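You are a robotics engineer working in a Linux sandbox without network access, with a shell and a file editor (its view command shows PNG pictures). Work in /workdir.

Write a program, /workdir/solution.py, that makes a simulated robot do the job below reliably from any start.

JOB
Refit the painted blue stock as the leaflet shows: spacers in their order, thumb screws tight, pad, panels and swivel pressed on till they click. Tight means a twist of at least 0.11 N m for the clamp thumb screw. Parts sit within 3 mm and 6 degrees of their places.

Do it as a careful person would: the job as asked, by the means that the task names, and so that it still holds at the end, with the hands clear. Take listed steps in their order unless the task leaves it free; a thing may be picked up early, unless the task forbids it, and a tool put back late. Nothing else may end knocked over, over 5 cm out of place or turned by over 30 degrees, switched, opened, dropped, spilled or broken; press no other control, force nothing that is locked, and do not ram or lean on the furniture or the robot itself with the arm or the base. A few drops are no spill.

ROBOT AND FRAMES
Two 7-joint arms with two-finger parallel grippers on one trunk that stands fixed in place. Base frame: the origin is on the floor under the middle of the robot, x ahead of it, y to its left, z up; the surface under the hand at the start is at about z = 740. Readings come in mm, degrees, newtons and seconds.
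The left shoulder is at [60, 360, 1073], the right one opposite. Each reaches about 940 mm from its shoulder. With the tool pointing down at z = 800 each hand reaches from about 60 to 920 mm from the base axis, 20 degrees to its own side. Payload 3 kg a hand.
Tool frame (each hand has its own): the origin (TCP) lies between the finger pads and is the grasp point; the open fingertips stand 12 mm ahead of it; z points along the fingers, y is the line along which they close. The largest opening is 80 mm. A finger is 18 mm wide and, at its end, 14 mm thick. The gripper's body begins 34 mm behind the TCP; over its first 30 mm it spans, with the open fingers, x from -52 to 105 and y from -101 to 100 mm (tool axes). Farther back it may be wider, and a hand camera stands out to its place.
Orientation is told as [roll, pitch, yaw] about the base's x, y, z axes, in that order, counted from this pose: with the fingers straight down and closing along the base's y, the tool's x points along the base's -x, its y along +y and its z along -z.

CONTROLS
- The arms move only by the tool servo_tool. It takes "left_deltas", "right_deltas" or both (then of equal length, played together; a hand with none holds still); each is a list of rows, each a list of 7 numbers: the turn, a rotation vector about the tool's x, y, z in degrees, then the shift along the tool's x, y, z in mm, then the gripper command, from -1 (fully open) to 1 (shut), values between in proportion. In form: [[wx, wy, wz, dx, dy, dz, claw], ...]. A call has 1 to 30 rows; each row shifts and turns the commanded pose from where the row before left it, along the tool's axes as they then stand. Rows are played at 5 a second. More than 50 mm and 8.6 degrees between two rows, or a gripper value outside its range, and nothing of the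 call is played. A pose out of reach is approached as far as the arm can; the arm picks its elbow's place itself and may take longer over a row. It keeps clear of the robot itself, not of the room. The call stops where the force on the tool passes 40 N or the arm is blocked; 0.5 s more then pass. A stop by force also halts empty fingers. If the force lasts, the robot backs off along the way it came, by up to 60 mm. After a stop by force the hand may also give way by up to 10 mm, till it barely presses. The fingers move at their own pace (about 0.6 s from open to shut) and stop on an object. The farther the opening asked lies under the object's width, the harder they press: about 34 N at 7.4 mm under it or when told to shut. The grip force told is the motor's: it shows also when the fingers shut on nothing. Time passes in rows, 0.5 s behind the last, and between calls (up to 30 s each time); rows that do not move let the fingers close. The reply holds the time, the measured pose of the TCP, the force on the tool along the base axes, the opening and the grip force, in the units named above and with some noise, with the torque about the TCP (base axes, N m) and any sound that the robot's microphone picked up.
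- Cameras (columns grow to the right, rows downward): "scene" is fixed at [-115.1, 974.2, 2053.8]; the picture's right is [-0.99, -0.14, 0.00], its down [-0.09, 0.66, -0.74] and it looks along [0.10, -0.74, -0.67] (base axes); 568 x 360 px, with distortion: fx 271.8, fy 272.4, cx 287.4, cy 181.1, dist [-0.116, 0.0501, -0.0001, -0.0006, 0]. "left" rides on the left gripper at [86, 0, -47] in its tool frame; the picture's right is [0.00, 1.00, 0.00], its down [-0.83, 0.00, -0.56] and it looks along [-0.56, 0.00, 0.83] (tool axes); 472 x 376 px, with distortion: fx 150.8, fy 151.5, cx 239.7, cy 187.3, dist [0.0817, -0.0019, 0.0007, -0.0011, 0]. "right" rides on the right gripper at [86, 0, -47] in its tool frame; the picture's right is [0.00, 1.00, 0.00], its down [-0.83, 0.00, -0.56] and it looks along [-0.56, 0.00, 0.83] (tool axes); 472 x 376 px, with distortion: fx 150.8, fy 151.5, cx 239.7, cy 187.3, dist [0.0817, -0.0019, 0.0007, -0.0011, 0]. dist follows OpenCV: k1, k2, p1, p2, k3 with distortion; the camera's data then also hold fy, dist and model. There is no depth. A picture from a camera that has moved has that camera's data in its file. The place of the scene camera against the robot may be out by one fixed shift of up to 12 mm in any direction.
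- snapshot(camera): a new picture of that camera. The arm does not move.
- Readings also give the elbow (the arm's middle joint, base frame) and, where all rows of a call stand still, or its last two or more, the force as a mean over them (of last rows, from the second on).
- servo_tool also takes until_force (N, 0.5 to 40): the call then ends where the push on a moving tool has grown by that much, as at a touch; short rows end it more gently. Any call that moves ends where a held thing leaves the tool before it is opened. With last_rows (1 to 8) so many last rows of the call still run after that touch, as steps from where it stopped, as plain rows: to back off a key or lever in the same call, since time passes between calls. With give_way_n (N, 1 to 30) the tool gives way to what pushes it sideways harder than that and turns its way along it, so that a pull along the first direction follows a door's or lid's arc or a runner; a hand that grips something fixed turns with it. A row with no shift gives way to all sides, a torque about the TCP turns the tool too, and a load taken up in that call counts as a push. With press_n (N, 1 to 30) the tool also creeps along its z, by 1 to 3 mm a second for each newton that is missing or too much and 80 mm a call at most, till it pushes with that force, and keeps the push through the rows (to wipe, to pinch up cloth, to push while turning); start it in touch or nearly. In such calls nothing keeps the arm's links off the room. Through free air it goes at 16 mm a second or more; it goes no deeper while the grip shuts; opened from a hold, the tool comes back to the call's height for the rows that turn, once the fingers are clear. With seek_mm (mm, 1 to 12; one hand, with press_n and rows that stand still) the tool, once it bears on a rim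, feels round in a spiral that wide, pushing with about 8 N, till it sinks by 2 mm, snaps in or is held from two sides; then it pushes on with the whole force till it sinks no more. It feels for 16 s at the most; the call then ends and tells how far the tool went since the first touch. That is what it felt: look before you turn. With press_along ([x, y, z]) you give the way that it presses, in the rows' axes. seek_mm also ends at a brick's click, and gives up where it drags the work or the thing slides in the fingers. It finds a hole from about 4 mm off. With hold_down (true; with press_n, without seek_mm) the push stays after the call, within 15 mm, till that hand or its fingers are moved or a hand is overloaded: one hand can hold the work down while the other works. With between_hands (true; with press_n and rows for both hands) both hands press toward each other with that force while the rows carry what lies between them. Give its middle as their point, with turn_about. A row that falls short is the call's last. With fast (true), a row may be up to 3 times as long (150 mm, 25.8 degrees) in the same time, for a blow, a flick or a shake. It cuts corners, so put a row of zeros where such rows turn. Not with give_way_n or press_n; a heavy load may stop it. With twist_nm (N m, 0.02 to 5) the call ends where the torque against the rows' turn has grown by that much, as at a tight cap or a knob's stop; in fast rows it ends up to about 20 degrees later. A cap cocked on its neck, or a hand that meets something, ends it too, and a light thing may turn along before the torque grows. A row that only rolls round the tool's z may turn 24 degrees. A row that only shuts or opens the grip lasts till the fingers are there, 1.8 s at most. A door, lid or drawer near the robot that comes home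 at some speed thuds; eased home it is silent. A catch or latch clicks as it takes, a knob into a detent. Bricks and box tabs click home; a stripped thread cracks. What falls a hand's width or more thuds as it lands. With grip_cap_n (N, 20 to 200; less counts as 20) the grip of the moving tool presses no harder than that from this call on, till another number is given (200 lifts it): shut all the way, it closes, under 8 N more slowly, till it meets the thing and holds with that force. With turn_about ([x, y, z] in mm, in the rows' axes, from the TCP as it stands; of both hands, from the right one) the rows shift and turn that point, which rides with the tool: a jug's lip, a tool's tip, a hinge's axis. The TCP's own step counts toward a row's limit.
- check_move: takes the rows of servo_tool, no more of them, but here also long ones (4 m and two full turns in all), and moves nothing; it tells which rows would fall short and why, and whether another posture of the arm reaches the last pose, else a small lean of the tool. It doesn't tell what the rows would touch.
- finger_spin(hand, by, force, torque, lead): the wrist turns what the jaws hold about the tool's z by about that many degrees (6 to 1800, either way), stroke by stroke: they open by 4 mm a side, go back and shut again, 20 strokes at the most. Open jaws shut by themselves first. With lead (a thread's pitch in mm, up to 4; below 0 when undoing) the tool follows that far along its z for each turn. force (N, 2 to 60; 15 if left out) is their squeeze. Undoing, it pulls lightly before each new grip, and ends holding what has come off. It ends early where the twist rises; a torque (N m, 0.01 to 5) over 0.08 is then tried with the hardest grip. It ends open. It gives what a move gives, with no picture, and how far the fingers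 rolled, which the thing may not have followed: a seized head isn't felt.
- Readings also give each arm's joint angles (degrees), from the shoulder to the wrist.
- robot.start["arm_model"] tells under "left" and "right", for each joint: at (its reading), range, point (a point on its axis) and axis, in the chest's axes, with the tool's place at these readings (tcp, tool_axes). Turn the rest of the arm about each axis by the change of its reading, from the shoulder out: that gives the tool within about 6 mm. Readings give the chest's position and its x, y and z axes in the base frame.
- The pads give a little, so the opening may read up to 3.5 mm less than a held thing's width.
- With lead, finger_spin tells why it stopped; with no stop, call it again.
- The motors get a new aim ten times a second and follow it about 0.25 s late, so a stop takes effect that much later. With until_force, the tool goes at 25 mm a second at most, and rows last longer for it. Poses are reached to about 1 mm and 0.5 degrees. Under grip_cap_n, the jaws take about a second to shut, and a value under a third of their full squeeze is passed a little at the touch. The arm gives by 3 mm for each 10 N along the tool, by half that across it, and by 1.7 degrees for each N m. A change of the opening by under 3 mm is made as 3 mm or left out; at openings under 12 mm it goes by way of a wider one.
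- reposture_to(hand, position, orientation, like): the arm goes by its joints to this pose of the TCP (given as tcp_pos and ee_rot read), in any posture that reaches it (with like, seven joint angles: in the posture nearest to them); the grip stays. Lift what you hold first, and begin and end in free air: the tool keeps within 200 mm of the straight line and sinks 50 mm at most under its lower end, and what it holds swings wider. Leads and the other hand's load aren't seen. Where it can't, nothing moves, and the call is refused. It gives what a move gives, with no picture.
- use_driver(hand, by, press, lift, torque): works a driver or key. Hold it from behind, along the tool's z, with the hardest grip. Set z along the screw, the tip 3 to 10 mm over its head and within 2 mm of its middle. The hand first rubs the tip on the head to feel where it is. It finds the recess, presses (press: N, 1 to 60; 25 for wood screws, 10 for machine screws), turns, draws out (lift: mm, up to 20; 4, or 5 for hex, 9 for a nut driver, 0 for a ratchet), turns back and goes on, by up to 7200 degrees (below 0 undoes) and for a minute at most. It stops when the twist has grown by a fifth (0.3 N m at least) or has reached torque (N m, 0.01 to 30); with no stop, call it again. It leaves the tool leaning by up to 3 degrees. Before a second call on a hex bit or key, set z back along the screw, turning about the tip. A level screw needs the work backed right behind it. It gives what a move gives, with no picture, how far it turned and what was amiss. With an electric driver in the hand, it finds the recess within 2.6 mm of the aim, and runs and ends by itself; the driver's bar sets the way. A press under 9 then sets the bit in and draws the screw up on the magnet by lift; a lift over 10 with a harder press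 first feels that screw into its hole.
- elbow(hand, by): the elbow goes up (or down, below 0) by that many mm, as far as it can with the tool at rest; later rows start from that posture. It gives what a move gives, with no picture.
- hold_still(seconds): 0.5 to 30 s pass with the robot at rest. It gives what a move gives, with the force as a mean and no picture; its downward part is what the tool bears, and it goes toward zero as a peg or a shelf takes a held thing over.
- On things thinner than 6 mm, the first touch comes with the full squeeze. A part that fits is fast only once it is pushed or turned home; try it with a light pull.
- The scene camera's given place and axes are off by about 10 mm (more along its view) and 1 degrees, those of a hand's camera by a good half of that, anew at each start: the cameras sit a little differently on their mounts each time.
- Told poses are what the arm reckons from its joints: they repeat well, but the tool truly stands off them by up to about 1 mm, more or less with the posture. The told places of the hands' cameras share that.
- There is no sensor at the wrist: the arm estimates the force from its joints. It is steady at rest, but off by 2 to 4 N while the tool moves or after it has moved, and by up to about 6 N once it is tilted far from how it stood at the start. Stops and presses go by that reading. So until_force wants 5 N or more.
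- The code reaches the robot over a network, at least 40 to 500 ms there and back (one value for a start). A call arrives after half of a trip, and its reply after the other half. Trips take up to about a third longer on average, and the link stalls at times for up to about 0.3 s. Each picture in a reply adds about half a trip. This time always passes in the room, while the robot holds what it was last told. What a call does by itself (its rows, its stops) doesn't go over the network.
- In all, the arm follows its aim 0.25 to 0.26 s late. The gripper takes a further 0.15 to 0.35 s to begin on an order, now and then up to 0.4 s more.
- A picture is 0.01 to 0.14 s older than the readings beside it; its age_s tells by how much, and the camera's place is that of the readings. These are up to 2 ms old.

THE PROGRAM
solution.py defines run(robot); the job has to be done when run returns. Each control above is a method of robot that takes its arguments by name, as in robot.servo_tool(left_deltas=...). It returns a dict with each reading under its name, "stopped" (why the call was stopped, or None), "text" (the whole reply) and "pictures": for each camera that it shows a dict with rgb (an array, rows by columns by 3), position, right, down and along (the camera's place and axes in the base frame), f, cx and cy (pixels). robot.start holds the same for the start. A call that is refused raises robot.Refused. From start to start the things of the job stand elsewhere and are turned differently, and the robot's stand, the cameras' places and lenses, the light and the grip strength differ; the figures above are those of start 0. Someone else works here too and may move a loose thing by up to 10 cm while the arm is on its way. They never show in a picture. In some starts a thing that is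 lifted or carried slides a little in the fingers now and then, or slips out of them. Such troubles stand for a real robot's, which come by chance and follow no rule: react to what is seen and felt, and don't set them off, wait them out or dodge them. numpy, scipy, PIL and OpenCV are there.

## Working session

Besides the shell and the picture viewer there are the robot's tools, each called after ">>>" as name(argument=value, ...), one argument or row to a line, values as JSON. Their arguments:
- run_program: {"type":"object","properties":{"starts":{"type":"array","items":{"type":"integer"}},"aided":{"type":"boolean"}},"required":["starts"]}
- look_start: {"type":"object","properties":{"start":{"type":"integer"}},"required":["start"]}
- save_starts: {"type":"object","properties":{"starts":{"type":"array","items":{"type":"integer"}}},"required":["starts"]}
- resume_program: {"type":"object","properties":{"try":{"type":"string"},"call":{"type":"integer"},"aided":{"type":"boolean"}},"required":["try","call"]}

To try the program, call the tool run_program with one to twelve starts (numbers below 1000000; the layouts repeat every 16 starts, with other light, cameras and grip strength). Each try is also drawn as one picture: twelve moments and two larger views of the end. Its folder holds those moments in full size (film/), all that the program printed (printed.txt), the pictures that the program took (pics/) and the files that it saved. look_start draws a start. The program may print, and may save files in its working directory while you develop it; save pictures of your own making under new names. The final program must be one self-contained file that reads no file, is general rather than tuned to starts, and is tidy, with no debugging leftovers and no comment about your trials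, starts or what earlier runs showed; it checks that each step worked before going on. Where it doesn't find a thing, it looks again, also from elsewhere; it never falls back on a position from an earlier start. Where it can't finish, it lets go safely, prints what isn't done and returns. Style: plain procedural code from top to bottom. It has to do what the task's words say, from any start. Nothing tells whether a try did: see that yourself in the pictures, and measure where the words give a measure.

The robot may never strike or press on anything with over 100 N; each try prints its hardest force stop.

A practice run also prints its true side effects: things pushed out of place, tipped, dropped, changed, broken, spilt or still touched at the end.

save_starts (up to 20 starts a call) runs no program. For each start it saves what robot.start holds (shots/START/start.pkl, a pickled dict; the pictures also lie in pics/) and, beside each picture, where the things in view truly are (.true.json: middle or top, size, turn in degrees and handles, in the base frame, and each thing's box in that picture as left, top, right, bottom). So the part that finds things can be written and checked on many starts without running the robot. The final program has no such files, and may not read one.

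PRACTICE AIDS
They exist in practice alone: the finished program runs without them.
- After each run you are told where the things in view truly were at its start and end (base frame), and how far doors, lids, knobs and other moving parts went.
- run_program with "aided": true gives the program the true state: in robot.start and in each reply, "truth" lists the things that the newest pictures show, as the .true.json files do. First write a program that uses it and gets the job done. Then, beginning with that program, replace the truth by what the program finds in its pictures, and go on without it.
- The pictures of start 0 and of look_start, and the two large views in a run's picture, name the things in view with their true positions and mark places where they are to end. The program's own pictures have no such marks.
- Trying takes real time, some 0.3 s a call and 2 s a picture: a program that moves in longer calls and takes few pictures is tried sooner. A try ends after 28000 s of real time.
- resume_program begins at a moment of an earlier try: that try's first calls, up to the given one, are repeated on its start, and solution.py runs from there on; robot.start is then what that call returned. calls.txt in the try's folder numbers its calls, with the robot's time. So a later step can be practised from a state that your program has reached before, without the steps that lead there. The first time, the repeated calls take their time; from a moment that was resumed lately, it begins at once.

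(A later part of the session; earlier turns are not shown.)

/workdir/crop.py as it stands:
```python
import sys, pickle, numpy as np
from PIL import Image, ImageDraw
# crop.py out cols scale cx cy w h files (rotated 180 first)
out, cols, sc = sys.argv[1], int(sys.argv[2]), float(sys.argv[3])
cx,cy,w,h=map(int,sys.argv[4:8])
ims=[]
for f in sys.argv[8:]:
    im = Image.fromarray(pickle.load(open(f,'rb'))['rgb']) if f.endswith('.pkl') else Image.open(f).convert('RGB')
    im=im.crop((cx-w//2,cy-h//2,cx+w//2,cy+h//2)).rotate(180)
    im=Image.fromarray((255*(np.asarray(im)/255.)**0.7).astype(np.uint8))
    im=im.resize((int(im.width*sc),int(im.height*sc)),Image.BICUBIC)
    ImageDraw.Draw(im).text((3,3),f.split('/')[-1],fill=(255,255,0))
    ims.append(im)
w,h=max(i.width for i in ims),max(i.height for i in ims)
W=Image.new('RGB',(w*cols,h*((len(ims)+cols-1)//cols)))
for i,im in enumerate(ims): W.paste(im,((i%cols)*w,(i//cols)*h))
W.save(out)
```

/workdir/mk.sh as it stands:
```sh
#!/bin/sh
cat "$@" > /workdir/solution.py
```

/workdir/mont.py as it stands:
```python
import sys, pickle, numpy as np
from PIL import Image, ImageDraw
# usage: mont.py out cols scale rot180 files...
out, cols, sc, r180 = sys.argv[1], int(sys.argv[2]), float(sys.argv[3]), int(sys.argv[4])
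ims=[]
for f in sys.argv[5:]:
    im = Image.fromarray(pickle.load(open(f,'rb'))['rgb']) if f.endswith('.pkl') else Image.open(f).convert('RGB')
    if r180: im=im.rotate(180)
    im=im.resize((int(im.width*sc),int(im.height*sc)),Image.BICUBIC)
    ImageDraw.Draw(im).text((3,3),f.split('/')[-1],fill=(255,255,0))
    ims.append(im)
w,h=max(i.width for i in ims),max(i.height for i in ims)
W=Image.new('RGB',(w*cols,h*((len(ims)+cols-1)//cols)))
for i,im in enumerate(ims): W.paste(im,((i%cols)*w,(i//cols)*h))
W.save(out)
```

View /workdir/v/a.png

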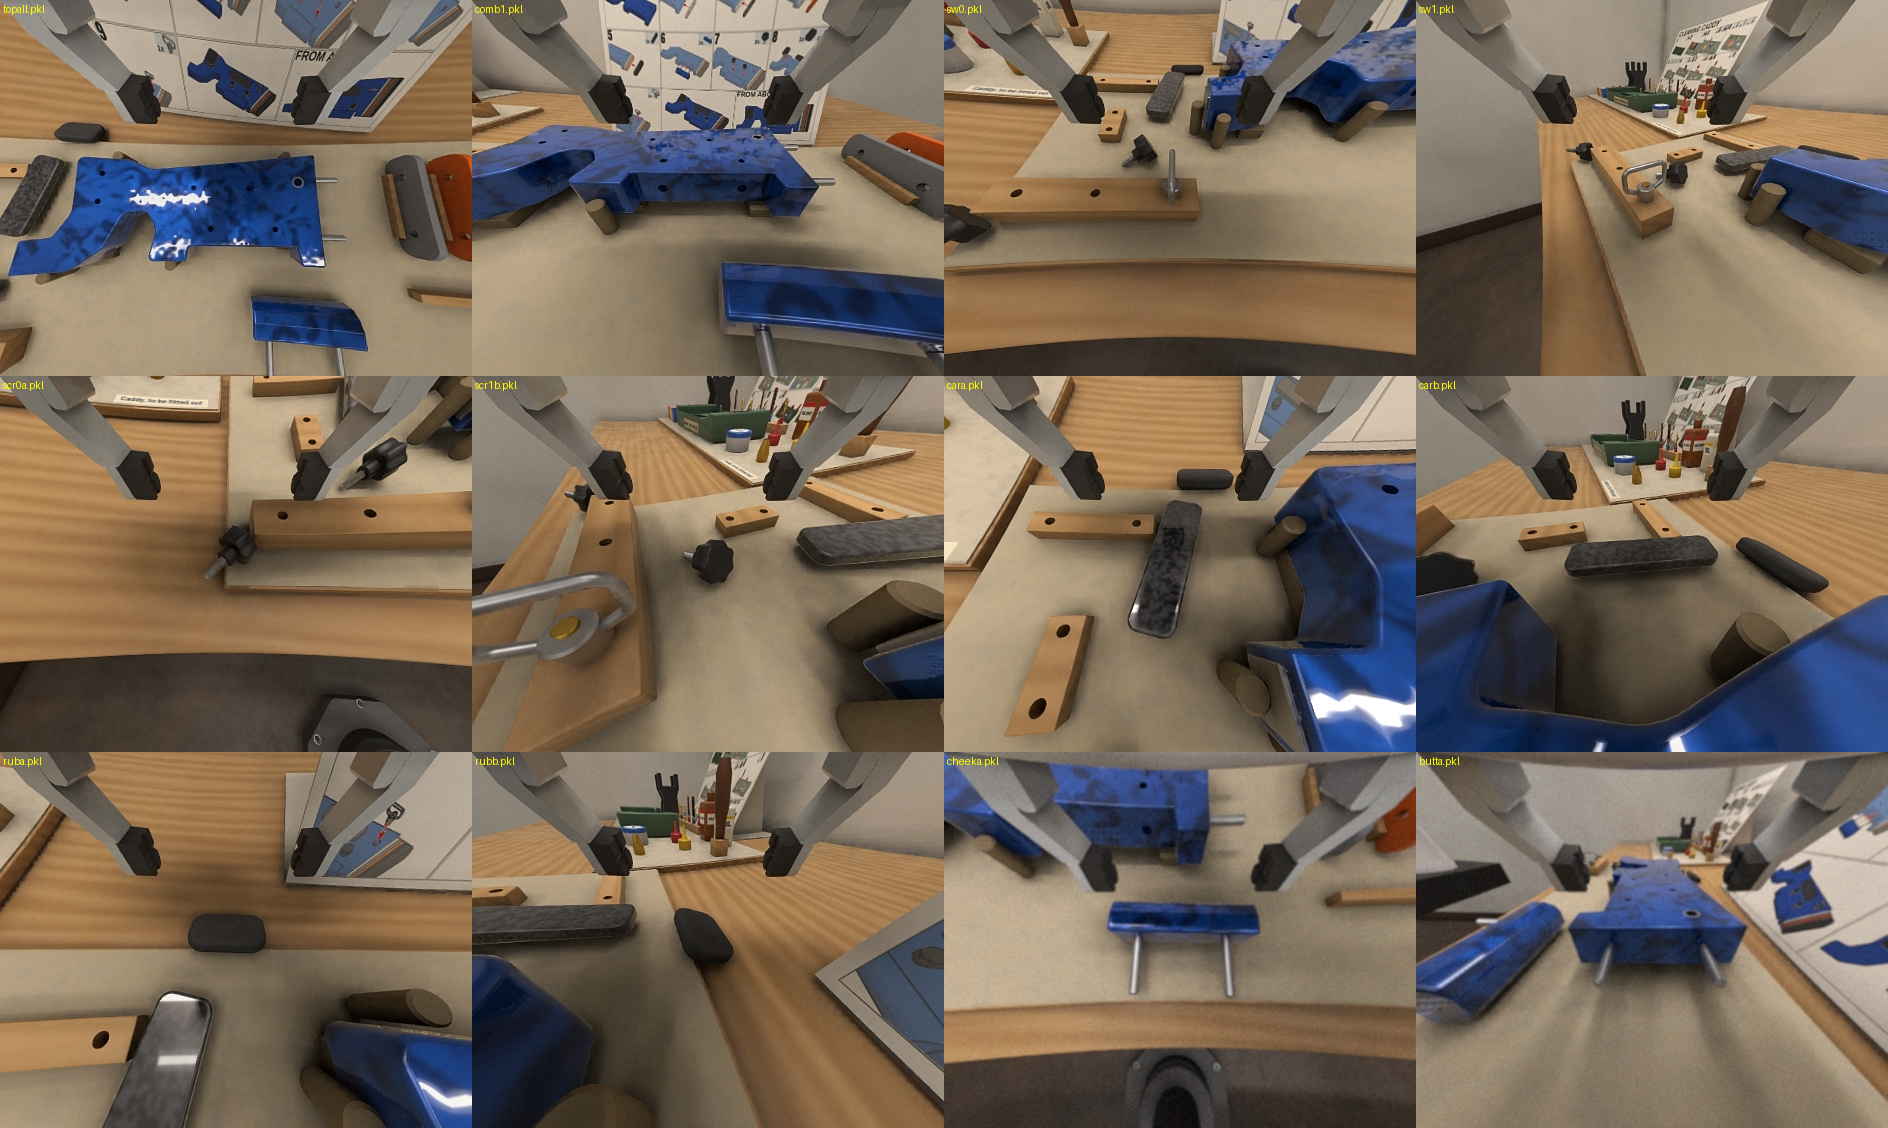

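```bash
cd /workdir; R=runs/011_start5; python mont.py v/a.png 4 1 1 $R/pad0.pkl $R/pad1.pkl $R/pad2.pkl $R/pad3.pkl runs/004_start5/sp[abcd].pkl; cat $R/printed.txt | cut -c1-220; cat runs/010_start5/printed.txt | cut -c1-220 | head -40
```

```text
move right [ 600. -120.  755.] err [0.6 0.2 9.9] 0.62 F [0.6, -0.7, -0.6] w 0.0 row 9 (right hand): TOUCH []
tip [ 600.6 -119.8  764.9]
move right [ 600.6 -119.8  763.9] err [-0.5  0.   0.8] 0.52 F [0.1, -0.7, 1.9] w 0.0  []
tip [ 600.1 -119.8  764.7]
move right [ 600.6 -119.8  762.9] err [-0.4  0.1  1.5] 0.4 F [-0.2, -0.8, 3.9] w 0.0  []
tip [ 600.2 -119.7  764.4]
move right [ 600.6 -119.8  761.9] err [-0.4  0.1  2.5] 0.4 F [-0.8, -1.1, 4.9] w 0.0  []
tip [ 600.2 -119.7  764.4]
move right [ 600.6 -119.8  841.9] err [-0.9  0.7  0.2] 0.81 F [1.4, 1.0, 0.8] w 0.0  []
move right [ 685.  -321.2  858.2] err [-1.7  1.2  1.3] 0.78 F [-0.6, -1.7, -1.7] w 43.7  []
move right [ 685.  -331.2  805.5] err [-2.4 -0.3  1.6] 0.75 F [-1.0, -1.1, -1.2] w 43.7  []
move right [ 685.  -321.2  788.2] err [-1.7 -0.   1.9] 0.75 F [-1.5, -1.8, -0.1] w 43.7  []
grip right 0 29.9 17.8 [-0.3, -3.0, 1.1] None []
grip right 0 29.9 18.1 [0.3, -3.4, 1.2] None []
move right [ 685.  -321.2  808.2] err [-1.8 -0.3  1.4] 0.9 F [-2.0, -1.3, -2.3] w 26.9  []
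   TRUTH black recoil pad [  55. -384.  788.] -1.0 104
move right [ 685.  -321.2  848.2] err [-2.3  0.4  1.7] 0.9 F [0.9, -1.1, -1.0] w 26.9  []
hold [682.9, -320.9, 849.7] [29.4, 0.3, -0.6] F [1.0, -0.9, -0.8] M [0.1, -0.11, -0.13] w 26.9 16.9 None []
   TRUTH black recoil pad [  55. -383.  828.] -1.0 104
   TRUTH black recoil pad [  47. -150.  780.] 0.0 104
move right [676.  -61.9 801.5] err [  0.5 -17.8  -0.1] 0.54 F [-0.7, -2.0, 0.0] w 27.6 row 12 (right hand): TOUCH []
mouth at [676.5        -62.825      784.71458256]
   TRUTH black recoil pad [  48. -142.  780.] 0.0 105
   TRUTH orange butt spacer [  47. -114.  784.] 0.0 90
move right [676.5 -79.7 801.4] err [0. 0. 0.] 0.0 F [-0.5, -0.9, 0.6] w 37.5  []
   TRUTH black recoil pad [  47. -142.  774.] 0.0 107
move right [676.5 -92.2 823.1] err [-0.2  0.   0.3] 0.0 F [-0.9, -0.5, -0.4] w 37.5  []
   TRUTH black recoil pad [  47. -142.  774.] 0.0 107
move right [ 676 -125  790] err [0.3 0.9 2. ] 0.28 F [-0.1, -1.2, 1.2] w 0.0  []
   TRUTH black recoil pad [  47. -142.  774.] 0.0 107
move right [676. -80. 790.] err [  0.  -20.    1.6] 0.32 F [-0.8, -3.0, 2.0] w 0.0 row 17 (right hand): TOUCH []
at [ 676.  -100.   791.6]
   TRUTH black recoil pad [  47. -143.  773.] 0.0 96
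   TRUTH blue butt stock [ 45.  74. 785.] -90.0 0
   TRUTH beige work board [  0.   0. 764.] -90.0 0
move right [676.  -98.  791.6] err [ 0.2 -1.2 -0.3] 0.0 F [-0.4, -4.8, 2.2] w 0.0  []
at [676.2 -99.2 791.3]
move right [676.  -96.  791.6] err [ 0.  -2.3 -0.2] 0.1 F [-2.2, -8.2, 2.4] w 0.0  []
at [676.  -98.3 791.4]
move right [676.  -94.  791.6] err [ 0.2 -3.8 -0.3] 0.1 F [-1.8, -10.4, 2.6] w 0.0  []
at [676.2 -97.8 791.3]
move right [676.  -92.  791.6] err [ 0.3 -5.6 -0.3] 0.22 F [-1.2, -12.5, 2.7] w 0.0  []
at [676.3 -97.6 791.3]
move right [676.  -90.  791.6] err [ 1.  -7.1 -0.6] 0.42 F [-2.7, -16.1, 3.3] w 0.0  []
at [677.  -97.1 791. ]
move right [676.  -88.  791.6] err [ 1.2 -6.6 -0.5] 0.5 F [-1.0, -16.0, 4.2] w 0.0  []
at [677.2 -94.6 791.1]
move right [676.  -86.  791.6] err [ 1.2 -8.4 -0.5] 0.5 F [-1.1, -17.8, 4.3] w 0.0  []
at [677.2 -94.4 791.1]
move right [676.  -84.  791.6] err [ 1.4 -6.7 -0.8] 0.5 F [-0.2, -14.1, 3.0] w 0.0  []
at [677.4 -90.7 790.8]
   TRUTH black recoil pad [  48. -135.  772.] 0.0 93
   TRUTH blue butt stock [ 46.  82. 785.] -90.0 0
   TRUTH beige work board [  1.   8. 764.] -90.0 0
move right [ 676.  -109.   791.6] err [-0.7  0.4 -0.9] 0.14 F [-1.6, 0.1, -0.6] w 0.0  []
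move right [ 676.  -109.   851.6] err [-1.3  0.1 -1.8] 0.14 F [0.9, -0.3, -0.7] w 0.0  []
grip right 0 24.4 38.3 [-2.0, 0.6, 1.3] None []
hold [684.3, -317.4, 861.1] [0.2, 0.1, 0.0] F [0.0, -0.4, -2.2] M [0.08, -0.15, -0.01] w 24.4 37.5 None []
move right [676.  -66.6 804.2] err [ 0.2 -9.4  0.4] 0.32 F [-1.0, -2.5, -1.6] w 25.5 row 17 (right hand): TOUCH []
mouth at [676.2        -59.3772393  785.19165574]
   TRUTH black recoil pad [  47. -142.  782.] 0.0 100
   TRUTH orange butt spacer [  47. -114.  784.] 0.0 90
move right [676.2 -77.  804.6] err [ 0.4 -0.4 -0.5] 0.1 F [0.5, -3.2, -0.1] w 29.2  []
   TRUTH black recoil pad [  47. -143.  773.] 0.0 96
move right [676.2 -81.3 829.2] err [-0.2  0.7 -0.4] 0.1 F [-0.5, -0.9, 0.2] w 29.4  []
   TRUTH black recoil pad [  47. -143.  773.] 0.0 95
   TRUTH black recoil pad [  47. -143.  773.] 0.0 95
move right [676. -80. 790.] err [  0.4 -19.2   0.6] 0.24 F [0.5, -2.5, -1.3] w 0.0 row 16 (right hand): TOUCH []
at [676.4 -99.2 790.6]
   TRUTH black recoil pad [  47. -144.  772.] 0.0 90
   TRUTH blue butt stock [ 45.  74. 785.] -90.0 0
   TRUTH beige work board [  0.   0. 764.] -90.0 0
move right [676.4 -98.2 790.6] err [ 0.  -0.9  0. ] 0.1 F [0.0, -3.8, 0.9] w 0.0  []
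at [676.4 -99.1 790.6]
move right [676.4 -97.2 790.6] err [-0.1 -1.9  0. ] 0.14 F [1.1, -4.7, -0.6] w 0.0  []
at [676.3 -99.1 790.6]
move right [676.4 -96.2 790.6] err [-0.1 -2.7  0. ] 0.22 F [0.5, -6.6, 1.1] w 0.0  []
at [676.3 -98.9 790.6]
move right [676.4 -95.2 790.6] err [ 0.  -3.5  0. ] 0.22 F [-2.1, -9.3, 2.3] w 0.0  []
at [676.4 -98.7 790.6]
move right [676.4 -94.2 790.6] err [ 0.  -4.4  0. ] 0.28 F [-1.9, -11.1, 2.4] w 0.0  []
at [676.4 -98.6 790.6]
move right [676.4 -93.2 790.6] err [ 0.  -5.3  0. ] 0.36 F [-1.5, -12.6, 2.4] w 0.0  []
at [676.4 -98.5 790.6]
move right [676.4 -92.2 790.6] err [ 0.  -6.3  0. ] 0.36 F [-1.5, -12.7, 2.6] w 0.0  []
at [676.4 -98.5 790.6]
move right [676.4 -97.5 790.6] err [ 0.1 -0.8  0. ] 0.17 F [-4.1, -15.1, 3.5] w 0.0  []
at [676.5 -98.3 790.6]
   TRUTH black recoil pad [  47. -143.  771.] 0.0 90
   TRUTH blue butt stock [ 45.  74. 785.] -90.0 0
   TRUTH beige work board [  0.   0. 764.] -90.0 0
move right [ 676.4 -112.5  790.6] err [-1.3  7.2 -0.7] 0.36 F [-0.4, 0.8, -1.1] w 0.0  []
move right [ 675.1 -105.3  849.9] err [ 0.5 -0.8 -0.4] 0.1 F [0.2, 0.1, -0.5] w 0.0  []
```

View /workdir/v/a.png

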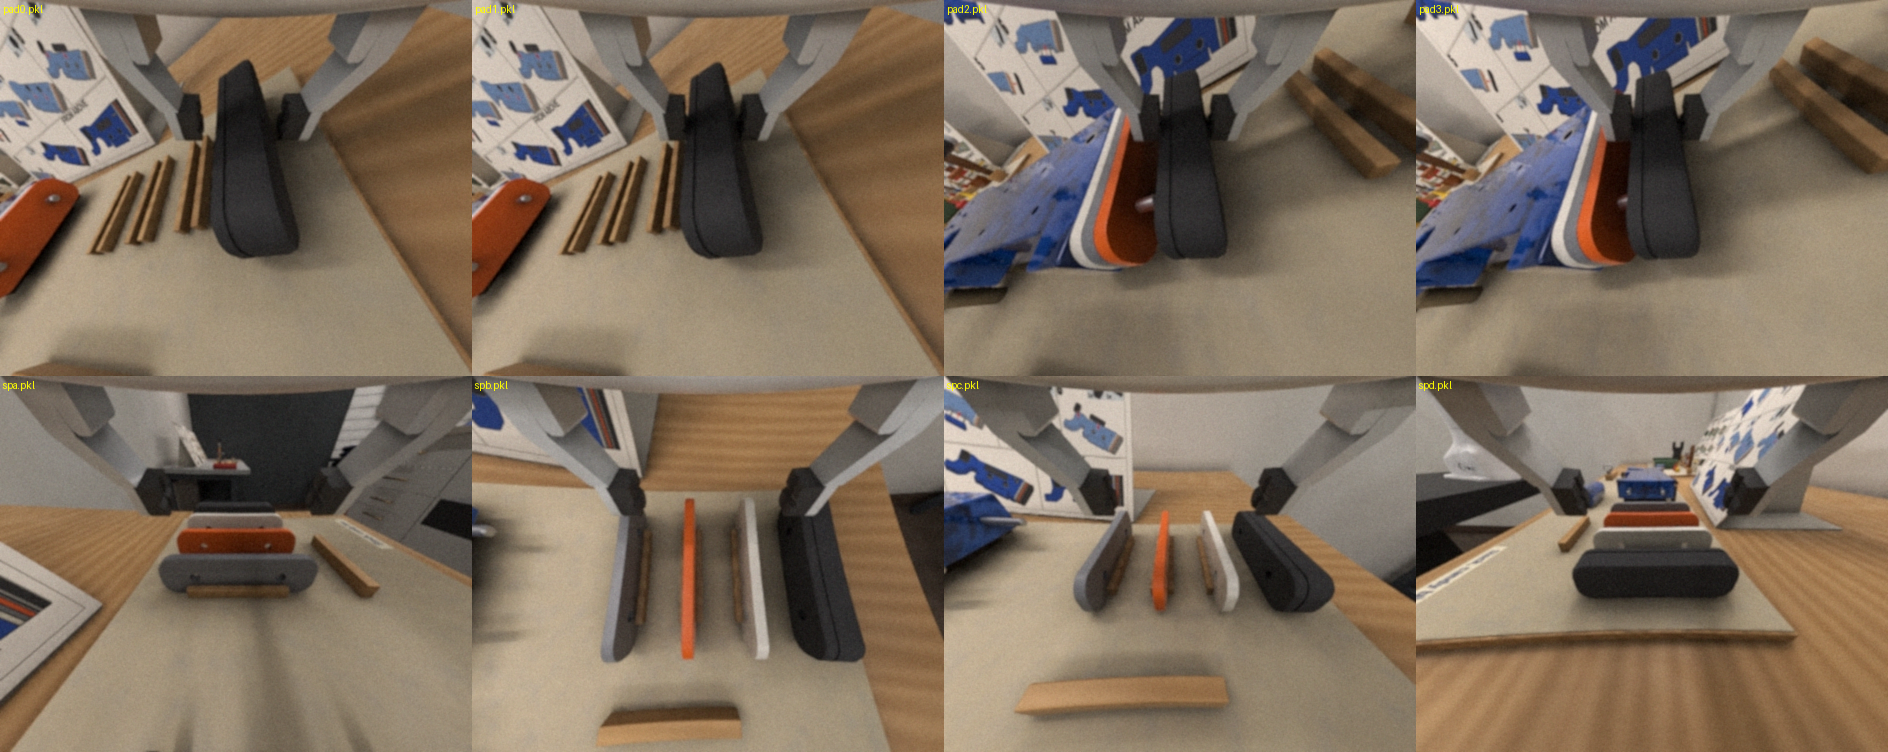

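```bash
cd /workdir; for r in 006 007 008; do echo == $r; head -3 runs/${r}_start5/printed.txt | cut -c1-200; done; f=$(grep -l "^zero" runs/*/printed.txt); cut -c1-170 $f | head -60; sed -n 120,135p runs/009_start5/calls.txt | cut -c1-200
```

```text
== 006
Traceback (most recent call last):
== 007
move right [ 685. -264.  830.] err [ 0.2 -0.2  0.4] 0.14 F [0.7, 0.2, 0.2] w 29.7 None []
zero [684.8, -264.2, 830.1] [0.1, -0.1, 0.0] F [-0.1, 0.0, -0.8] M [-0.18, -0.16, -0.27] w 29.7 0.1 None []
zero [684.9, -264.2, 830.1] [0.1, -0.1, 0.0] F [-0.2, 0.0, -0.7] M [-0.19, -0.16, -0.27] w 29.7 0.1 None []
== 008
grip right 0 7.6 38.3 [0.0, 0.6, 0.1] None []
move right [ 685.  -264.5  840. ] err [-0.8 -0.6 -1.3] 0.14 F [0.1, -0.8, -0.9] w 7.6 None []
move right [676.7 -76.  840. ] err [-0.3 -2.1 -0.9] 0.54 F [0.1, -4.9, -0.9] w 7.6 None []
move right [ 685. -264.  830.] err [ 0.2 -0.2  0.4] 0.14 F [0.7, 0.2, 0.2] w 29.7 None []
zero [684.8, -264.2, 830.1] [0.1, -0.1, 0.0] F [-0.1, 0.0, -0.8] M [-0.18, -0.16, -0.27] w 29.7 0.1 None []
zero [684.9, -264.2, 830.1] [0.1, -0.1, 0.0] F [-0.2, 0.0, -0.7] M [-0.19, -0.16, -0.27] w 29.7 0.1 None []
zero [684.8, -264.3, 830.1] [0.1, -0.1, 0.0] F [0.0, -0.1, -0.9] M [-0.18, -0.15, -0.29] w 29.7 0.0 None []
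hold [684.8, -264.3, 830.1] [0.1, -0.1, 0.0] F [0.2, 0.0, -0.8] M [-0.19, -0.14, -0.27] w 29.7 0.2 None []
step [0.2, 0, 0] [684.8, -264.3, 830.1] [0.1, 0.0, 0.0] F [-0.1, -0.1, -0.8] M [-0.15, -0.17, -0.3] w 29.7 0.0 None []
step [0.2, 0, 0] [684.8, -264.3, 830.1] [0.1, -0.1, 0.0] F [0.2, -0.1, -0.8] M [-0.16, -0.14, -0.29] w 29.7 0.1 None []
step [0.2, 0, 0] [684.8, -264.3, 830.1] [0.1, -0.1, 0.0] F [-0.1, -0.1, -0.8] M [-0.17, -0.16, -0.27] w 29.7 0.0 None []
step [0.2, 0, 0] [685.4, -264.0, 830.1] [0.1, 0.0, 0.0] F [-0.4, 0.3, -0.8] M [-0.22, -0.2, -0.24] w 29.7 0.0 None []
step [0.2, 0, 0] [685.4, -264.1, 830.4] [0.1, -0.1, 0.0] F [-0.1, 0.0, -0.4] M [-0.19, -0.21, -0.23] w 29.7 0.1 None []
step [0.2, 0, 0] [685.4, -264.1, 830.4] [0.1, -0.1, 0.0] F [-0.3, 0.2, -0.6] M [-0.22, -0.24, -0.24] w 29.7 0.1 None []
step [-0.2, 0, 0] [685.4, -264.1, 830.4] [0.1, -0.1, 0.0] F [-0.2, 0.3, -0.6] M [-0.22, -0.22, -0.24] w 29.7 0.1 None []
step [-0.2, 0, 0] [685.4, -264.1, 830.4] [0.1, 0.0, 0.0] F [-0.4, 0.0, -0.6] M [-0.19, -0.22, -0.24] w 29.7 0.0 None []
step [-0.2, 0, 0] [685.4, -264.1, 830.4] [0.1, -0.1, 0.0] F [-0.4, 0.3, -0.6] M [-0.22, -0.23, -0.24] w 29.7 0.0 None []
step [-0.2, 0, 0] [685.4, -264.1, 830.4] [0.1, 0.0, 0.0] F [-0.3, 0.3, -0.8] M [-0.21, -0.21, -0.24] w 29.7 0.0 None []
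step [-0.2, 0, 0] [684.9, -264.2, 830.5] [0.1, -0.1, 0.0] F [0.1, 0.4, -0.7] M [-0.21, -0.15, -0.2] w 29.7 0.0 None []
step [-0.2, 0, 0] [685.0, -264.3, 830.1] [0.1, 0.0, 0.0] F [-0.2, 0.4, -0.7] M [-0.23, -0.17, -0.22] w 29.7 0.1 None []
step [0, 0.5, 0] [685.0, -264.3, 830.1] [0.1, -0.1, 0.0] F [-0.4, 0.6, -0.8] M [-0.24, -0.18, -0.22] w 29.7 0.2 None []
step [0, 0.5, 0] [684.9, -263.2, 830.1] [0.1, -0.1, 0.0] F [-0.3, 0.2, -1.1] M [-0.16, -0.19, -0.19] w 29.7 0.0 None []
step [0, 0.5, 0] [685.0, -263.3, 830.1] [0.1, -0.1, 0.0] F [-0.4, 0.1, -1.2] M [-0.16, -0.19, -0.19] w 29.7 0.1 None []
step [0, 0.5, 0] [684.2, -262.5, 830.1] [0.1, -0.1, 0.0] F [-0.2, 0.3, -1.3] M [-0.13, -0.2, -0.2] w 29.7 0.0 None []
step [0, -0.5, 0] [684.3, -262.5, 830.2] [0.1, -0.1, 0.0] F [-0.2, 0.1, -1.2] M [-0.13, -0.19, -0.19] w 29.7 0.1 None []
step [0, -0.5, 0] [684.7, -263.4, 830.1] [0.1, 0.0, 0.0] F [-1.2, 0.7, -0.9] M [-0.17, -0.26, -0.22] w 29.7 0.1 None []
step [0, -0.5, 0] [684.6, -263.4, 830.1] [0.1, 0.0, 0.0] F [-1.3, 0.6, -0.9] M [-0.18, -0.26, -0.22] w 29.7 0.2 None []
step [0, -0.5, 0] [685.0, -264.2, 830.1] [0.1, 0.0, 0.0] F [-0.4, 1.4, -0.8] M [-0.25, -0.15, -0.24] w 29.7 0.1 None []
step [0, 0, 0.5] [685.0, -264.1, 830.1] [0.1, 0.0, 0.0] F [-0.6, 1.7, -0.6] M [-0.28, -0.17, -0.24] w 29.7 0.0 None []
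step [0, 0, 0.5] [685.1, -264.1, 831.4] [0.1, -0.1, 0.0] F [0.1, 1.9, -0.7] M [-0.34, -0.1, -0.3] w 29.7 0.0 None []
step [0, 0, 0.5] [685.1, -264.1, 831.3] [0.1, 0.0, 0.0] F [0.1, 2.2, -0.7] M [-0.34, -0.08, -0.29] w 29.7 0.1 None []
step [0, 0, 0.5] [684.8, -264.1, 832.4] [0.1, -0.1, 0.0] F [0.6, 2.1, -0.2] M [-0.37, -0.08, -0.32] w 29.7 0.0 None []
step [0, 0, -0.5] [684.9, -264.2, 832.2] [0.1, 0.0, 0.0] F [0.8, 1.9, -0.3] M [-0.33, -0.05, -0.34] w 29.7 0.0 None []
step [0, 0, -0.5] [685.0, -264.3, 831.1] [0.1, 0.0, 0.0] F [0.7, 2.2, 0.2] M [-0.35, -0.1, -0.22] w 29.7 0.0 None []
step [0, 0, -0.5] [685.0, -264.3, 831.3] [0.1, -0.1, 0.0] F [0.8, 2.2, 0.1] M [-0.35, -0.08, -0.22] w 29.7 0.0 None []
step [0, 0, -0.5] [685.0, -264.1, 830.1] [0.1, 0.0, 0.0] F [-0.4, 0.7, 0.0] M [-0.22, -0.18, -0.13] w 29.7 0.0 None []
turn [685.0, -264.1, 830.3] [0.1, -0.1, 0.0] F [-0.3, 0.7, 0.1] M [-0.22, -0.18, -0.15] w 29.7 0.1 None []
turn [685.1, -264.3, 830.3] [-0.6, 0.3, -0.5] F [-1.2, 0.7, -0.6] M [-0.19, -0.23, -0.07] w 29.7 0.0 None []
turn [685.1, -264.0, 830.3] [-0.5, 0.3, -0.5] F [-1.4, 0.7, -0.5] M [-0.19, -0.26, -0.06] w 29.7 0.0 None []
turn [685.1, -264.2, 830.2] [-0.7, 0.7, -1.0] F [-0.5, -0.3, 0.4] M [-0.07, -0.18, 0.0] w 29.7 0.1 None []
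turn [685.1, -264.1, 830.2] [-0.7, 0.7, -1.0] F [-0.5, 0.0, 0.3] M [-0.08, -0.17, -0.03] w 29.7 0.1 None []
move right [ 685. -264.  830.] err [0.  0.  0.4] 0.54 F [-0.2, 0.8, -1.2] w 29.7 None []
move right [ 685. -264.  830.] err [ 0.1  0.1 -0.7] 0.14 F [-0.2, -0.7, -1.1] w 29.7 None []
move right [ 685. -264.  830.] err [-0.1 -0.1  0.2] 0.14 F [-1.7, -1.0, -0.5] w 29.7 None []
move right [ 685. -264.  830.] err [-0.2 -0.1 -0.1] 0.41 F [-0.3, 0.5, 0.0] w 29.7 None []
move right [ 685. -264.  830.] err [-0.2 -0.1  0.1] 0.14 F [-1.0, -1.0, -0.3] w 29.7 None []
step [0, 0, 20] [684.4, -264.3, 850.2] [0.1, 0.0, 0.0] F [-1.0, 1.1, -1.1] M [-0.23, -0.03, -0.14] w 29.7 0.0 None []
hold [684.6, -264.2, 850.3] [0.1, -0.1, 0.0] F [-0.6, 1.2, -0.3] M [-0.25, 0.01, -0.12] w 29.7 0.0 None []
step [0, 0, -20] [684.5, -264.1, 830.1] [0.1, -0.1, 0.0] F [-0.7, -1.6, 0.9] M [0.09, 0.11, 0.09] w 29.7 0.1 None []
hold [684.5, -264.2, 830.1] [0.1, -0.1, 0.0] F [-0.7, -1.6, 0.8] M [0.08, 0.11, 0.12] w 29.7 0.0 None []
{'stopped': None, 'text': 'right hand would fall short: row 2 (row 2: joint 7 at its end (1 is at the shoulder); short by 0.0 mm and 50.0 degrees; another posture of the 
{'stopped': None, 'text': 'every row is in reach', 'every row is in reach': '', 'truth': [{'name': 'white butt spacer', 'centre': [685.0, -264.0, 771.0], 'size': [135.0, 
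{'stopped': None, 'text': 'right hand would fall short: row 1, 2 (row 1: the arm is stretched; short by 229.0 mm and 0.0 degrees; no clear posture reaches the last pose f
120 164.7 s servo_tool
121 164.8 s snapshot
122 164.9 s snapshot
123 166.3 s servo_tool
124 167.2 s servo_tool
125 170.4 s servo_tool
126 171.2 s servo_tool
127 172.2 s servo_tool
128 172.2 s snapshot
```

```bash
cd /workdir; cat > dev/lib1.py <<'EOF'
import math, pickle, time
import numpy as np
import cv2
from scipy.spatial.transform import Rotation as Rot
np.set_printoptions(suppress=True, precision=1, linewidth=200)
DOWN = np.diag([-1.0, 1.0, -1.0])
X, Y, Z = np.eye(3)
S = {}
V = lambda *a: np.array(a, float)
def rot(axis, deg):
    return Rot.from_rotvec(np.asarray(axis, float) / np.linalg.norm(axis) * math.radians(deg)).as_matrix()
def ori(roll=0, pitch=0, yaw=0):
    return Rot.from_euler('xyz', [roll, pitch, yaw], degrees=True).as_matrix() @ DOWN
def rpy(R):
    return Rot.from_matrix(R @ DOWN.T).as_euler('xyz', degrees=True)
def rv(R): return Rot.from_matrix(R).as_rotvec()
def note(r):
    S['last'] = r
    e = extra(r)
    if e: print('      NOTE', e)
    return r
def pose(h):
    r = S['last']
    return np.array(r[h + '_tcp_pos'], float), ori(*r[h + '_ee_rot'])
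def force(h): return np.array(S['last'][h + '_ft_force'])
def width(h): return S['last'][h + '_grip_width']
def claw_of(w):
    return float(np.clip(1 - w / 40.0, -1, 1))
def rows_to(p0, R0, p1, R1, claw, step=45, turn=8):
    r = rv(R0.T @ R1)
    n = max(1, int(math.ceil(max(np.linalg.norm(p1 - p0) / step, np.degrees(np.linalg.norm(r)) / turn))))
    return [[*map(float, np.degrees(r / n)), *map(float, (R0 @ Rot.from_rotvec(r * i / n).as_matrix()).T @ (p1 - p0) / n), float(claw)] for i in range(n)]
def move(h, p, R=None, w=None, step=45, turn=8, tail=0, free=True, **kw):
    p0, R0 = S['cmd'][h]
    p = np.asarray(p, float)
    if R is None: R = S['aim'][h][1]
    S['aim'][h] = (p, R)
    if w is not None: S['claw'][h] = claw_of(w)
    rows = rows_to(p0, R0, p, R, S['claw'][h], step, turn) + [[0, 0, 0, 0, 0, 0, S['claw'][h]]] * tail
    for i in range(0, len(rows), 30):
        r = note(S['robot'].servo_tool(**{h + '_deltas': rows[i:i + 30]}, **kw))
        if r['stopped']: break
    p1, R1 = pose(h)
    if r['stopped']:
        d = p - p0
        q = p0 + d * ((p1 - p0) @ d) / max(d @ d, 1e-9)
        S['cmd'][h] = (q, R) if 'changed by as much' in r['stopped'] and np.linalg.norm(rv(R0.T @ R)) < 0.02 else (p1, R1)
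        S['aim'][h] = (S['cmd'][h][0], R)
    elif set(kw) - {'until_force', 'grip_cap_n', 'twist_nm'}:
        S['cmd'][h] = (p1, R1); S['aim'][h] = (p1, R)
    elif free:
        k = 1.0 if np.linalg.norm(p1 - p) > 1.5 else 0.5
        S['cmd'][h] = (p + k * (p1 - p), R @ Rot.from_rotvec(0.5 * rv(R.T @ R1)).as_matrix())
    else:
        S['cmd'][h] = (p, R)
    if r['stopped'] or kw or not free or np.linalg.norm(p1 - p) > 2.5:
        print('move', h, 'to', p - S['B'], 'at', p1 - S['B'], 'rot', np.degrees(rv(R1 @ R.T)), 'F', r[h + '_ft_force'], 'w', r[h + '_grip_width'], short(r))
    return r
def fine(h, p, R=None, **kw):
    r = move(h, p, R, **kw)
    R = S['aim'][h][1]
    for i in range(4):
        p1, R1 = pose(h)
        if r['stopped'] or (np.abs(p1 - p).max() < 0.45 and np.degrees(np.linalg.norm(rv(R.T @ R1))) < 0.35): break
        r = move(h, p, R)
    return r
def short(r):
    return (r['stopped'] or '').split(';')[0].replace('the force on the tool changed by as much as was asked', 'TOUCH').replace('stopped in ', '')
def step(h, d, size=45, **kw):
    return move(h, S['aim'][h][0] + np.asarray(d, float), step=size, **kw)
def touch(h, d, f=6, size=1.5, **kw):
    return step(h, d, size, until_force=f, free=False, **kw)
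def press(h, d, f, seek=None, n=3, **kw):
    R = S['cmd'][h][1]
    if seek: kw['seek_mm'] = seek
    p0 = pose(h)[0]
    r = note(S['robot'].servo_tool(**{h + '_deltas': [[0, 0, 0, 0, 0, 0, S['claw'][h]]] * n}, press_n=f, press_along=[float(x) for x in R.T @ np.asarray(d, float)], **kw))
    p1, R1 = pose(h)
    S['cmd'][h] = (p1, R); S['aim'][h] = (p1, S['aim'][h][1])
    print('press', h, f, seek, 'at', p1 - S['B'], 'moved', p1 - p0, 'rot', np.degrees(rv(R1 @ R.T)), 'F', r[h + '_ft_force'], 'w', r[h + '_grip_width'], 't', r['time_s'], r['stopped'])
    return r
def grip(h, w, **kw):
    S['claw'][h] = claw_of(w)
    r = note(S['robot'].servo_tool(**{h + '_deltas': [[0, 0, 0, 0, 0, 0, S['claw'][h]]]}, **kw))
    print('grip', h, w, r[h + '_grip_width'], r[h + '_grasp_force'], r[h + '_ft_force'], r['stopped'])
    return r
def snap(h, name=None):
    r = S['robot'].snapshot(camera=h)
    pic = r['pictures'][h]
    if name:
        d = dict(pic); d['truth'] = r.get('truth'); d['tcp'] = S['last'].get(h + '_tcp_pos'); d['rot'] = S['last'].get(h + '_ee_rot'); d['w'] = S['last'].get(h + '_grip_width')
        pickle.dump(d, open(name + '.pkl', 'wb'))
    return r
CAM = np.array([86.0, 0, -47.0])
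LOOK = np.array([-0.562, 0, 0.827])
def begin(robot, B=None):
    S['robot'] = robot
    S['last'] = robot.start
    if 'left_tcp_pos' not in robot.start: S['last'] = robot.hold_still(seconds=0.5)
    S['cmd'] = {h: pose(h) for h in ('left', 'right')}
    S['aim'] = dict(S['cmd'])
    S['claw'] = {h: claw_of(width(h)) if S['last'][h + '_grasp_force'] < 5 else 1.0 for h in ('left', 'right')}
    S['B'] = np.array(B if B is not None else thing('beige work board')[0]['centre'], float) * [1, 1, 0]
    return S['B']
def thing(name, r=None):
    t = (r or S['robot'].start)['truth']
    if isinstance(t, dict): t = t['things']
    return [x for x in t if name in x['name']]
def extra(r):
    return [l for l in r['text'].split('\n') if not l.startswith(('left', 'right', 'chest', 'time', 'stopped in'))]
def tell(cam, *names, save=None):
    r = snap(cam, save)
    print('   TRUTH', save or '', '; '.join('%s %s yaw %s tilt %s' % (n, np.array(t['centre']) - S['B'], t['yaw'], t['tilt']) for n in names for t in thing(n, r)))
    return r
EOF
cat > dev/e7.py <<'EOF'
def run(robot):
    B = begin(robot, [630, 70, 0])
    h = 'right'
    TH, G = 5, 54
    pad = V(685, -317.3, 771.5)
    move(h, pose(h)[0] + [0, 0, 30], ori())
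    move(h, pad + [G, 0, 90], ori(), w=44)
    fine(h, pad + [G, 0, 18])
    grip(h, 0)
    step(h, [0, 0, 20], 5); step(h, [0, 0, 50])
    tell(h, 'pad', save='pad0')
    Q = rot(Z, -TH)
    R = Q @ ori()
    mouth = V(676 - 38, -62.7 - 3, 784.8)
    p = mouth + Q @ V(38 + G, -13, 18)
    move(h, p + [0, 0, 55], R)
    fine(h, p)
    tell(h, 'pad', save='pad1')
    touch(h, [0, 20, 0], 7)
    tell(h, 'pad', 'board', save='pad2')
    press(h, Y, 10, seek=4)
    tell(h, 'pad', 'board', save='pad3')
    step(h, [0, -2.5, 0], w=29, tail=3, free=False)
    tell(h, 'pad', 'board', save='pad4')
    step(h, [0, 0, 30], 4)
    tell(h, 'pad', 'board', save='pad5')
    move(h, [676, -125, 835], ori(), w=0)
    move(h, [676, -125, 790])
    tell(h, 'pad', 'board')
    touch(h, [0, 50, 0], 8)
    tell(h, 'pad', 'board', 'stock', save='pad6')
    for i in range(6):
        step(h, [0, 1.5, 0], tail=2, free=False)
    tell(h, 'pad', 'board', 'stock', save='pad7')
    step(h, [0, -25, 0]); step(h, [0, 0, 60])
EOF
./mk.sh dev/lib1.py dev/e7.py
```

```text
(no output)
```

>>> resume_program(
  try="009_start5",
  call=128,
  aided=true,
)

```text
start 5: the program ran to its end; ended at 229 s after 38 calls; force stops 0; side effects: none; picture: runs/012_start5/film.png
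truly, at the start (base frame, mm): white butt spacer middle [685.0, -264.0, 771.0], turned 0.0 degrees; grey butt spacer middle [685.0, -159.0, 771.0], turned 0.0 degrees; orange butt spacer middle [685.0, -212.0, 771.0], turned 0.0 degrees; blue cheek rest middle [523.0, -3.0, 771.0], turned 88.0 degrees; black recoil pad middle [685.0, -318.0, 771.0], turned 0.0 degrees; clamp thumb screw middle [492.0, 499.0, 766.0], turned -131.0 degrees; clamp thumb screw middle [573.0, 384.0, 762.0], turned -104.0 degrees; carbon side panel middle [697.0, 355.0, 760.0], turned 167.0 degrees; rubber grip panel middle [795.0, 322.0, 750.0], turned -1.0 degrees; push button swivel middle [519.0, 345.0, 784.0], turned 0.0 degrees; blue butt stock middle [676.0, 143.0, 785.0], turned -90.0 degrees; beige work board middle [630.0, 70.0, 764.0], turned -90.0 degrees; brass rod guide middle [765.0, 595.0, 767.0], turned -90.0 degrees; wooden rod handle middle [910.0, 545.0, 811.0], turned -90.0 degrees
truly, at the end (base frame, mm): white butt spacer middle [681.0, -25.0, 784.0], turned 0.0 degrees; grey butt spacer middle [681.0, -34.0, 784.0], turned 0.0 degrees; orange butt spacer middle [681.0, -42.0, 785.0], turned 0.0 degrees; blue cheek rest middle [524.0, -1.0, 771.0], turned 89.0 degrees; black recoil pad middle [679.0, -67.0, 779.0], turned -6.0 degrees; clamp thumb screw middle [492.0, 500.0, 766.0], turned -131.0 degrees; clamp thumb screw middle [574.0, 385.0, 762.0], turned -103.0 degrees; carbon side panel middle [697.0, 357.0, 760.0], turned 167.0 degrees; rubber grip panel middle [795.0, 322.0, 750.0], turned -1.0 degrees; blue butt stock middle [677.0, 146.0, 785.0], turned -90.0 degrees; beige work board middle [632.0, 72.0, 764.0], turned -90.0 degrees; stock leaflet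 middle [926.0, 48.0, 873.0], turned -97.0 degrees
grip right 0 24.6 38.0 [-0.6, 1.1, -0.3] None
   TRUTH pad0 pad [  55. -387.  841.] yaw 1.0 tilt 90
   TRUTH pad1 pad [  45. -152.  785.] yaw -5.0 tilt 90
move right to [  98.5 -136.7  802.8] at [  99.3 -144.9  802.7] rot [ 0.1 -0.1  0.1] F [-0.4, -3.4, 0.3] w 25.8 row 12 (right hand): TOUCH
   TRUTH pad2 pad [  45. -140.  785.] yaw -5.0 tilt 90; board [  0.   1. 764.] yaw -90.0 tilt 0
      NOTE ['the right tool went since the first touch: [4.7, 2.0, 4.7]']
press right 10 4 at [ 104.1 -142.6  807.4] moved [4.8 2.3 4.7] rot [-0.3  0.9  0.3] F [-10.8, -7.8, -1.8] w 25.8 t 208.3 None
   TRUTH pad3 pad [  50. -138.  789.] yaw -5.0 tilt 90; board [  1.   2. 764.] yaw -90.0 tilt 0
move right to [ 104.1 -145.1  807.4] at [ 106.2 -144.1  807.5] rot [-0.6  0.7  0.1] F [-4.3, -5.1, -3.3] w 28.3 
   TRUTH pad4 pad [  49. -138.  779.] yaw -4.0 tilt 102; board [  2.   2. 764.] yaw -90.0 tilt 0
move right to [ 104.1 -145.1  837.4] at [ 107.8 -141.7  840.7] rot [-0.3  0.4 -0.1] F [-0.5, 0.8, 0.0] w 28.8 
   TRUTH pad5 pad [  49. -138.  779.] yaw -4.0 tilt 102; board [  2.   2. 764.] yaw -90.0 tilt 0
   TRUTH  pad [  49. -138.  779.] yaw -4.0 tilt 102; board [  2.   2. 764.] yaw -90.0 tilt 0
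move right to [  46. -145.  790.] at [  46.4 -167.7  790.8] rot [ 0.3  0.1 -0. ] F [-0.8, 0.1, 2.2] w 0.0 row 22 (right hand): TOUCH
   TRUTH pad6 pad [  49. -137.  779.] yaw -5.0 tilt 100; board [  2.   2. 764.] yaw -90.0 tilt 0; stock [ 47.  76. 785.] yaw -90.0 tilt 0; stock [296. -22. 873.] yaw -97.0 tilt 0
move right to [  46.  -166.2  789.9] at [  46.4 -167.6  790.8] rot [ 0.4  0.1 -0.1] F [0.4, -2.4, 3.0] w 0.0 
move right to [  46.  -164.7  789.9] at [  46.3 -167.4  790.8] rot [ 0.4  0.1 -0.2] F [0.5, -4.2, 3.0] w 0.0 
move right to [  46.  -163.2  789.9] at [  46.3 -166.8  791. ] rot [ 0.4  0.2 -0.1] F [-1.8, -6.9, 4.5] w 0.0 
move right to [  46.  -161.7  789.9] at [  46.8 -166.2  792.2] rot [ 0.4  0.2 -0.2] F [-1.6, -7.7, 4.9] w 0.0 
move right to [  46.  -160.2  789.9] at [  46.9 -165.7  792.4] rot [ 0.4  0.2 -0.2] F [-2.5, -10.2, 6.4] w 0.0 
move right to [  46.  -158.7  789.9] at [  46.8 -165.1  792.7] rot [ 0.4  0.2 -0.3] F [-3.3, -11.1, 7.5] w 0.0 
   TRUTH pad7 pad [  49. -137.  779.] yaw -6.0 tilt 94; board [  2.   2. 764.] yaw -90.0 tilt 0; stock [ 47.  76. 785.] yaw -90.0 tilt 0; stock [296. -22. 873.] yaw -97.0 tilt 0
```

```bash
cd /workdir; R=runs/012_start5; python crop.py v/a.png 4 1.8 236 200 260 300 $R/pad[0-7].pkl
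```

```text
(no output)
```

View /workdir/v/a.png

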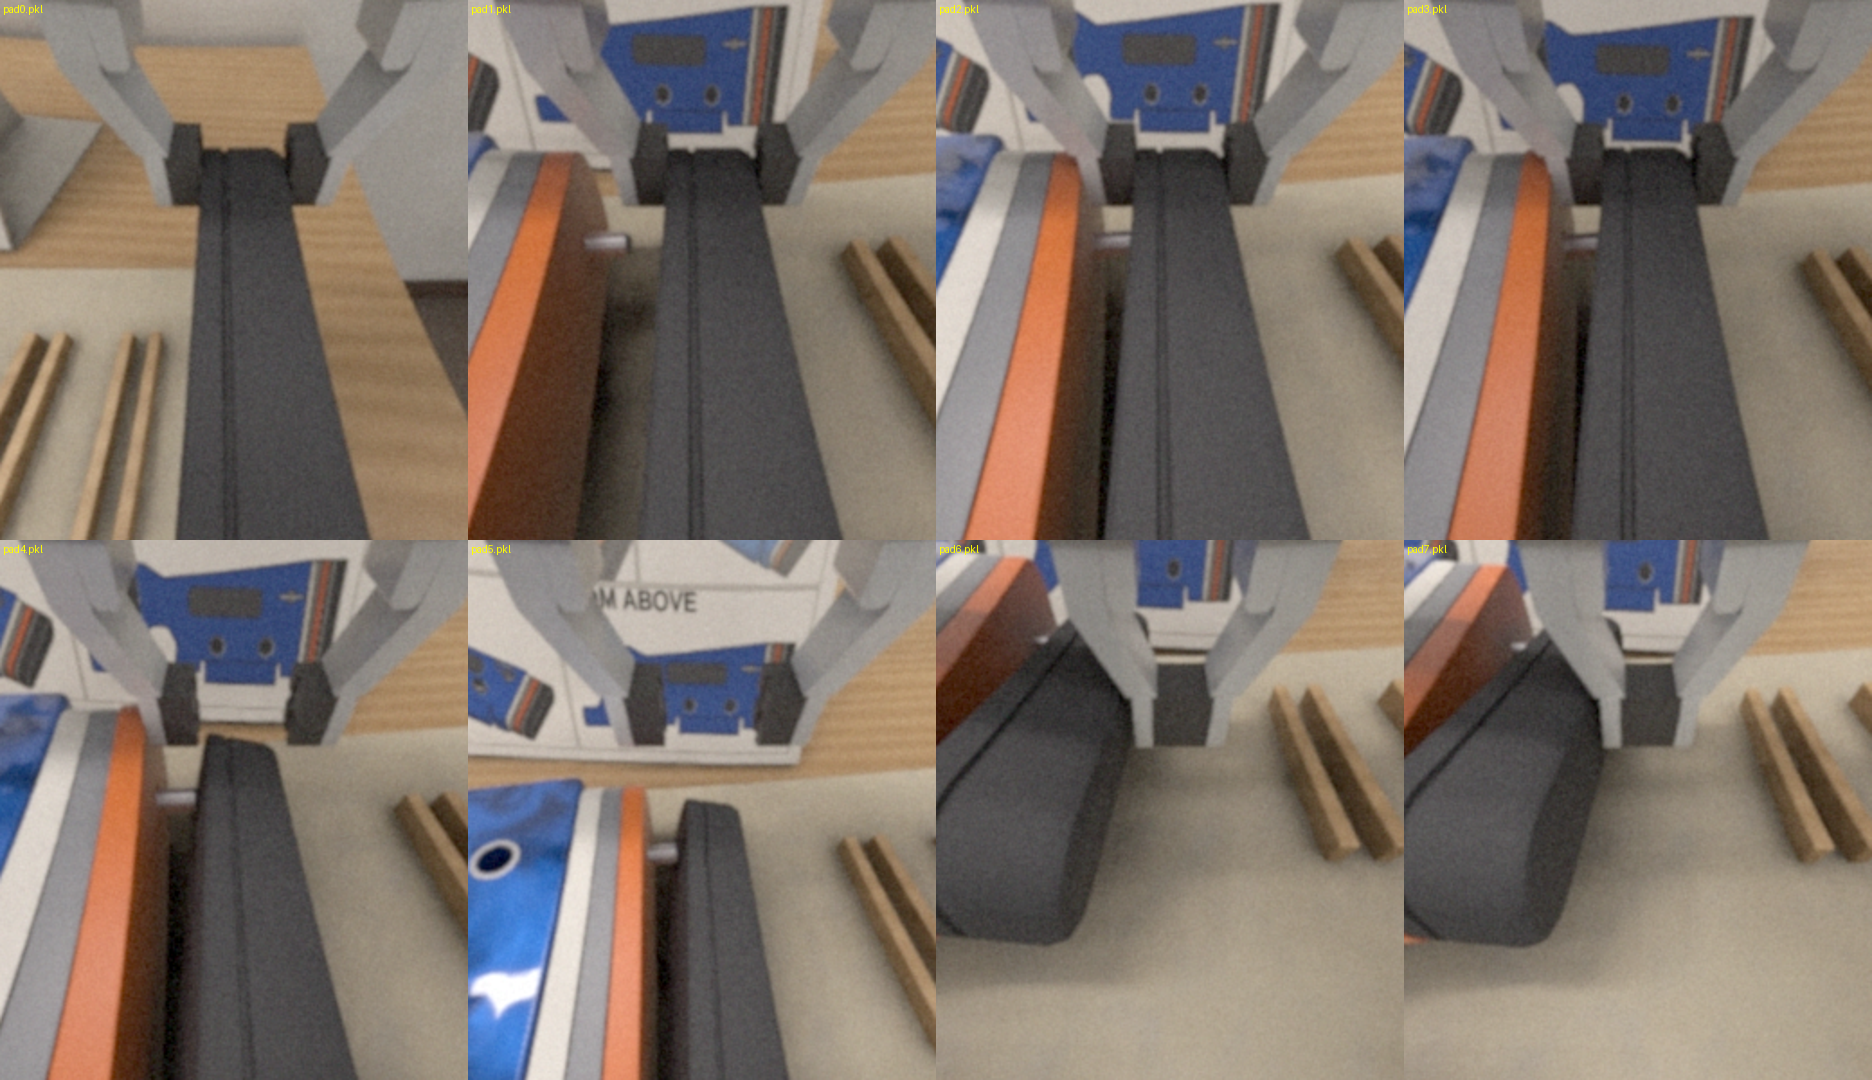

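```bash
cd /workdir; cat > dev/e7.py <<'EOF'
def run(robot):
    B = begin(robot, [630, 70, 0])
    h = 'right'
    TH, G, D = 6, 64, 12
    pad = V(685, -317.3, 771.5)
    move(h, pose(h)[0] + [0, 0, 30], ori())
    move(h, pad + [G, 0, 90], ori(), w=44)
    fine(h, pad + [G, 0, D])
    grip(h, 0)
    step(h, [0, 0, 20], 5); step(h, [0, 0, 50])
    tell(h, 'pad', save='pad0')
    Q = rot(Z, -TH)
    R = Q @ ori()
    mouth = V(676 - 38, -62.7 - 3, 784.8)
    p = mouth + Q @ V(38 + G, -13, D)
    move(h, p + [0, 0, 55], R)
    fine(h, p)
    tell(h, 'pad', save='pad1')
    touch(h, [0, 20, 0], 7)
    tell(h, 'pad', 'board', save='pad2')
    step(h, [0, 2.5, 0], tail=2, free=False)
    tell(h, 'pad', 'board', save='pad3')
    step(h, [0, -2, 0], w=29, tail=3, free=False)
    tell(h, 'pad', 'board', save='pad4')
    step(h, [20, 0, 0], 4, free=False)
    tell(h, 'pad', 'board', save='pad5')
    step(h, [0, 0, 50])
    R = rot(X, 25) @ ori()
    tip = lambda p: V(*p) - R @ V(0, 13.8, 12.5)
    move(h, tip([676 + 15, -105, 835]), R, w=0)
    move(h, tip([676 + 15, -105, 785]))
    tell(h, 'pad', 'board')
    touch(h, [0, 40, 0], 8)
    tell(h, 'pad', 'board', 'stock', save='pad6')
    for i in range(6):
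        step(h, [0, 1.5, 0], tail=2, free=False)
    tell(h, 'pad', 'board', 'stock', save='pad7')
    step(h, [0, -25, 0]); step(h, [0, 0, 60])
EOF
./mk.sh dev/lib1.py dev/e7.py
```

```text
(no output)
```

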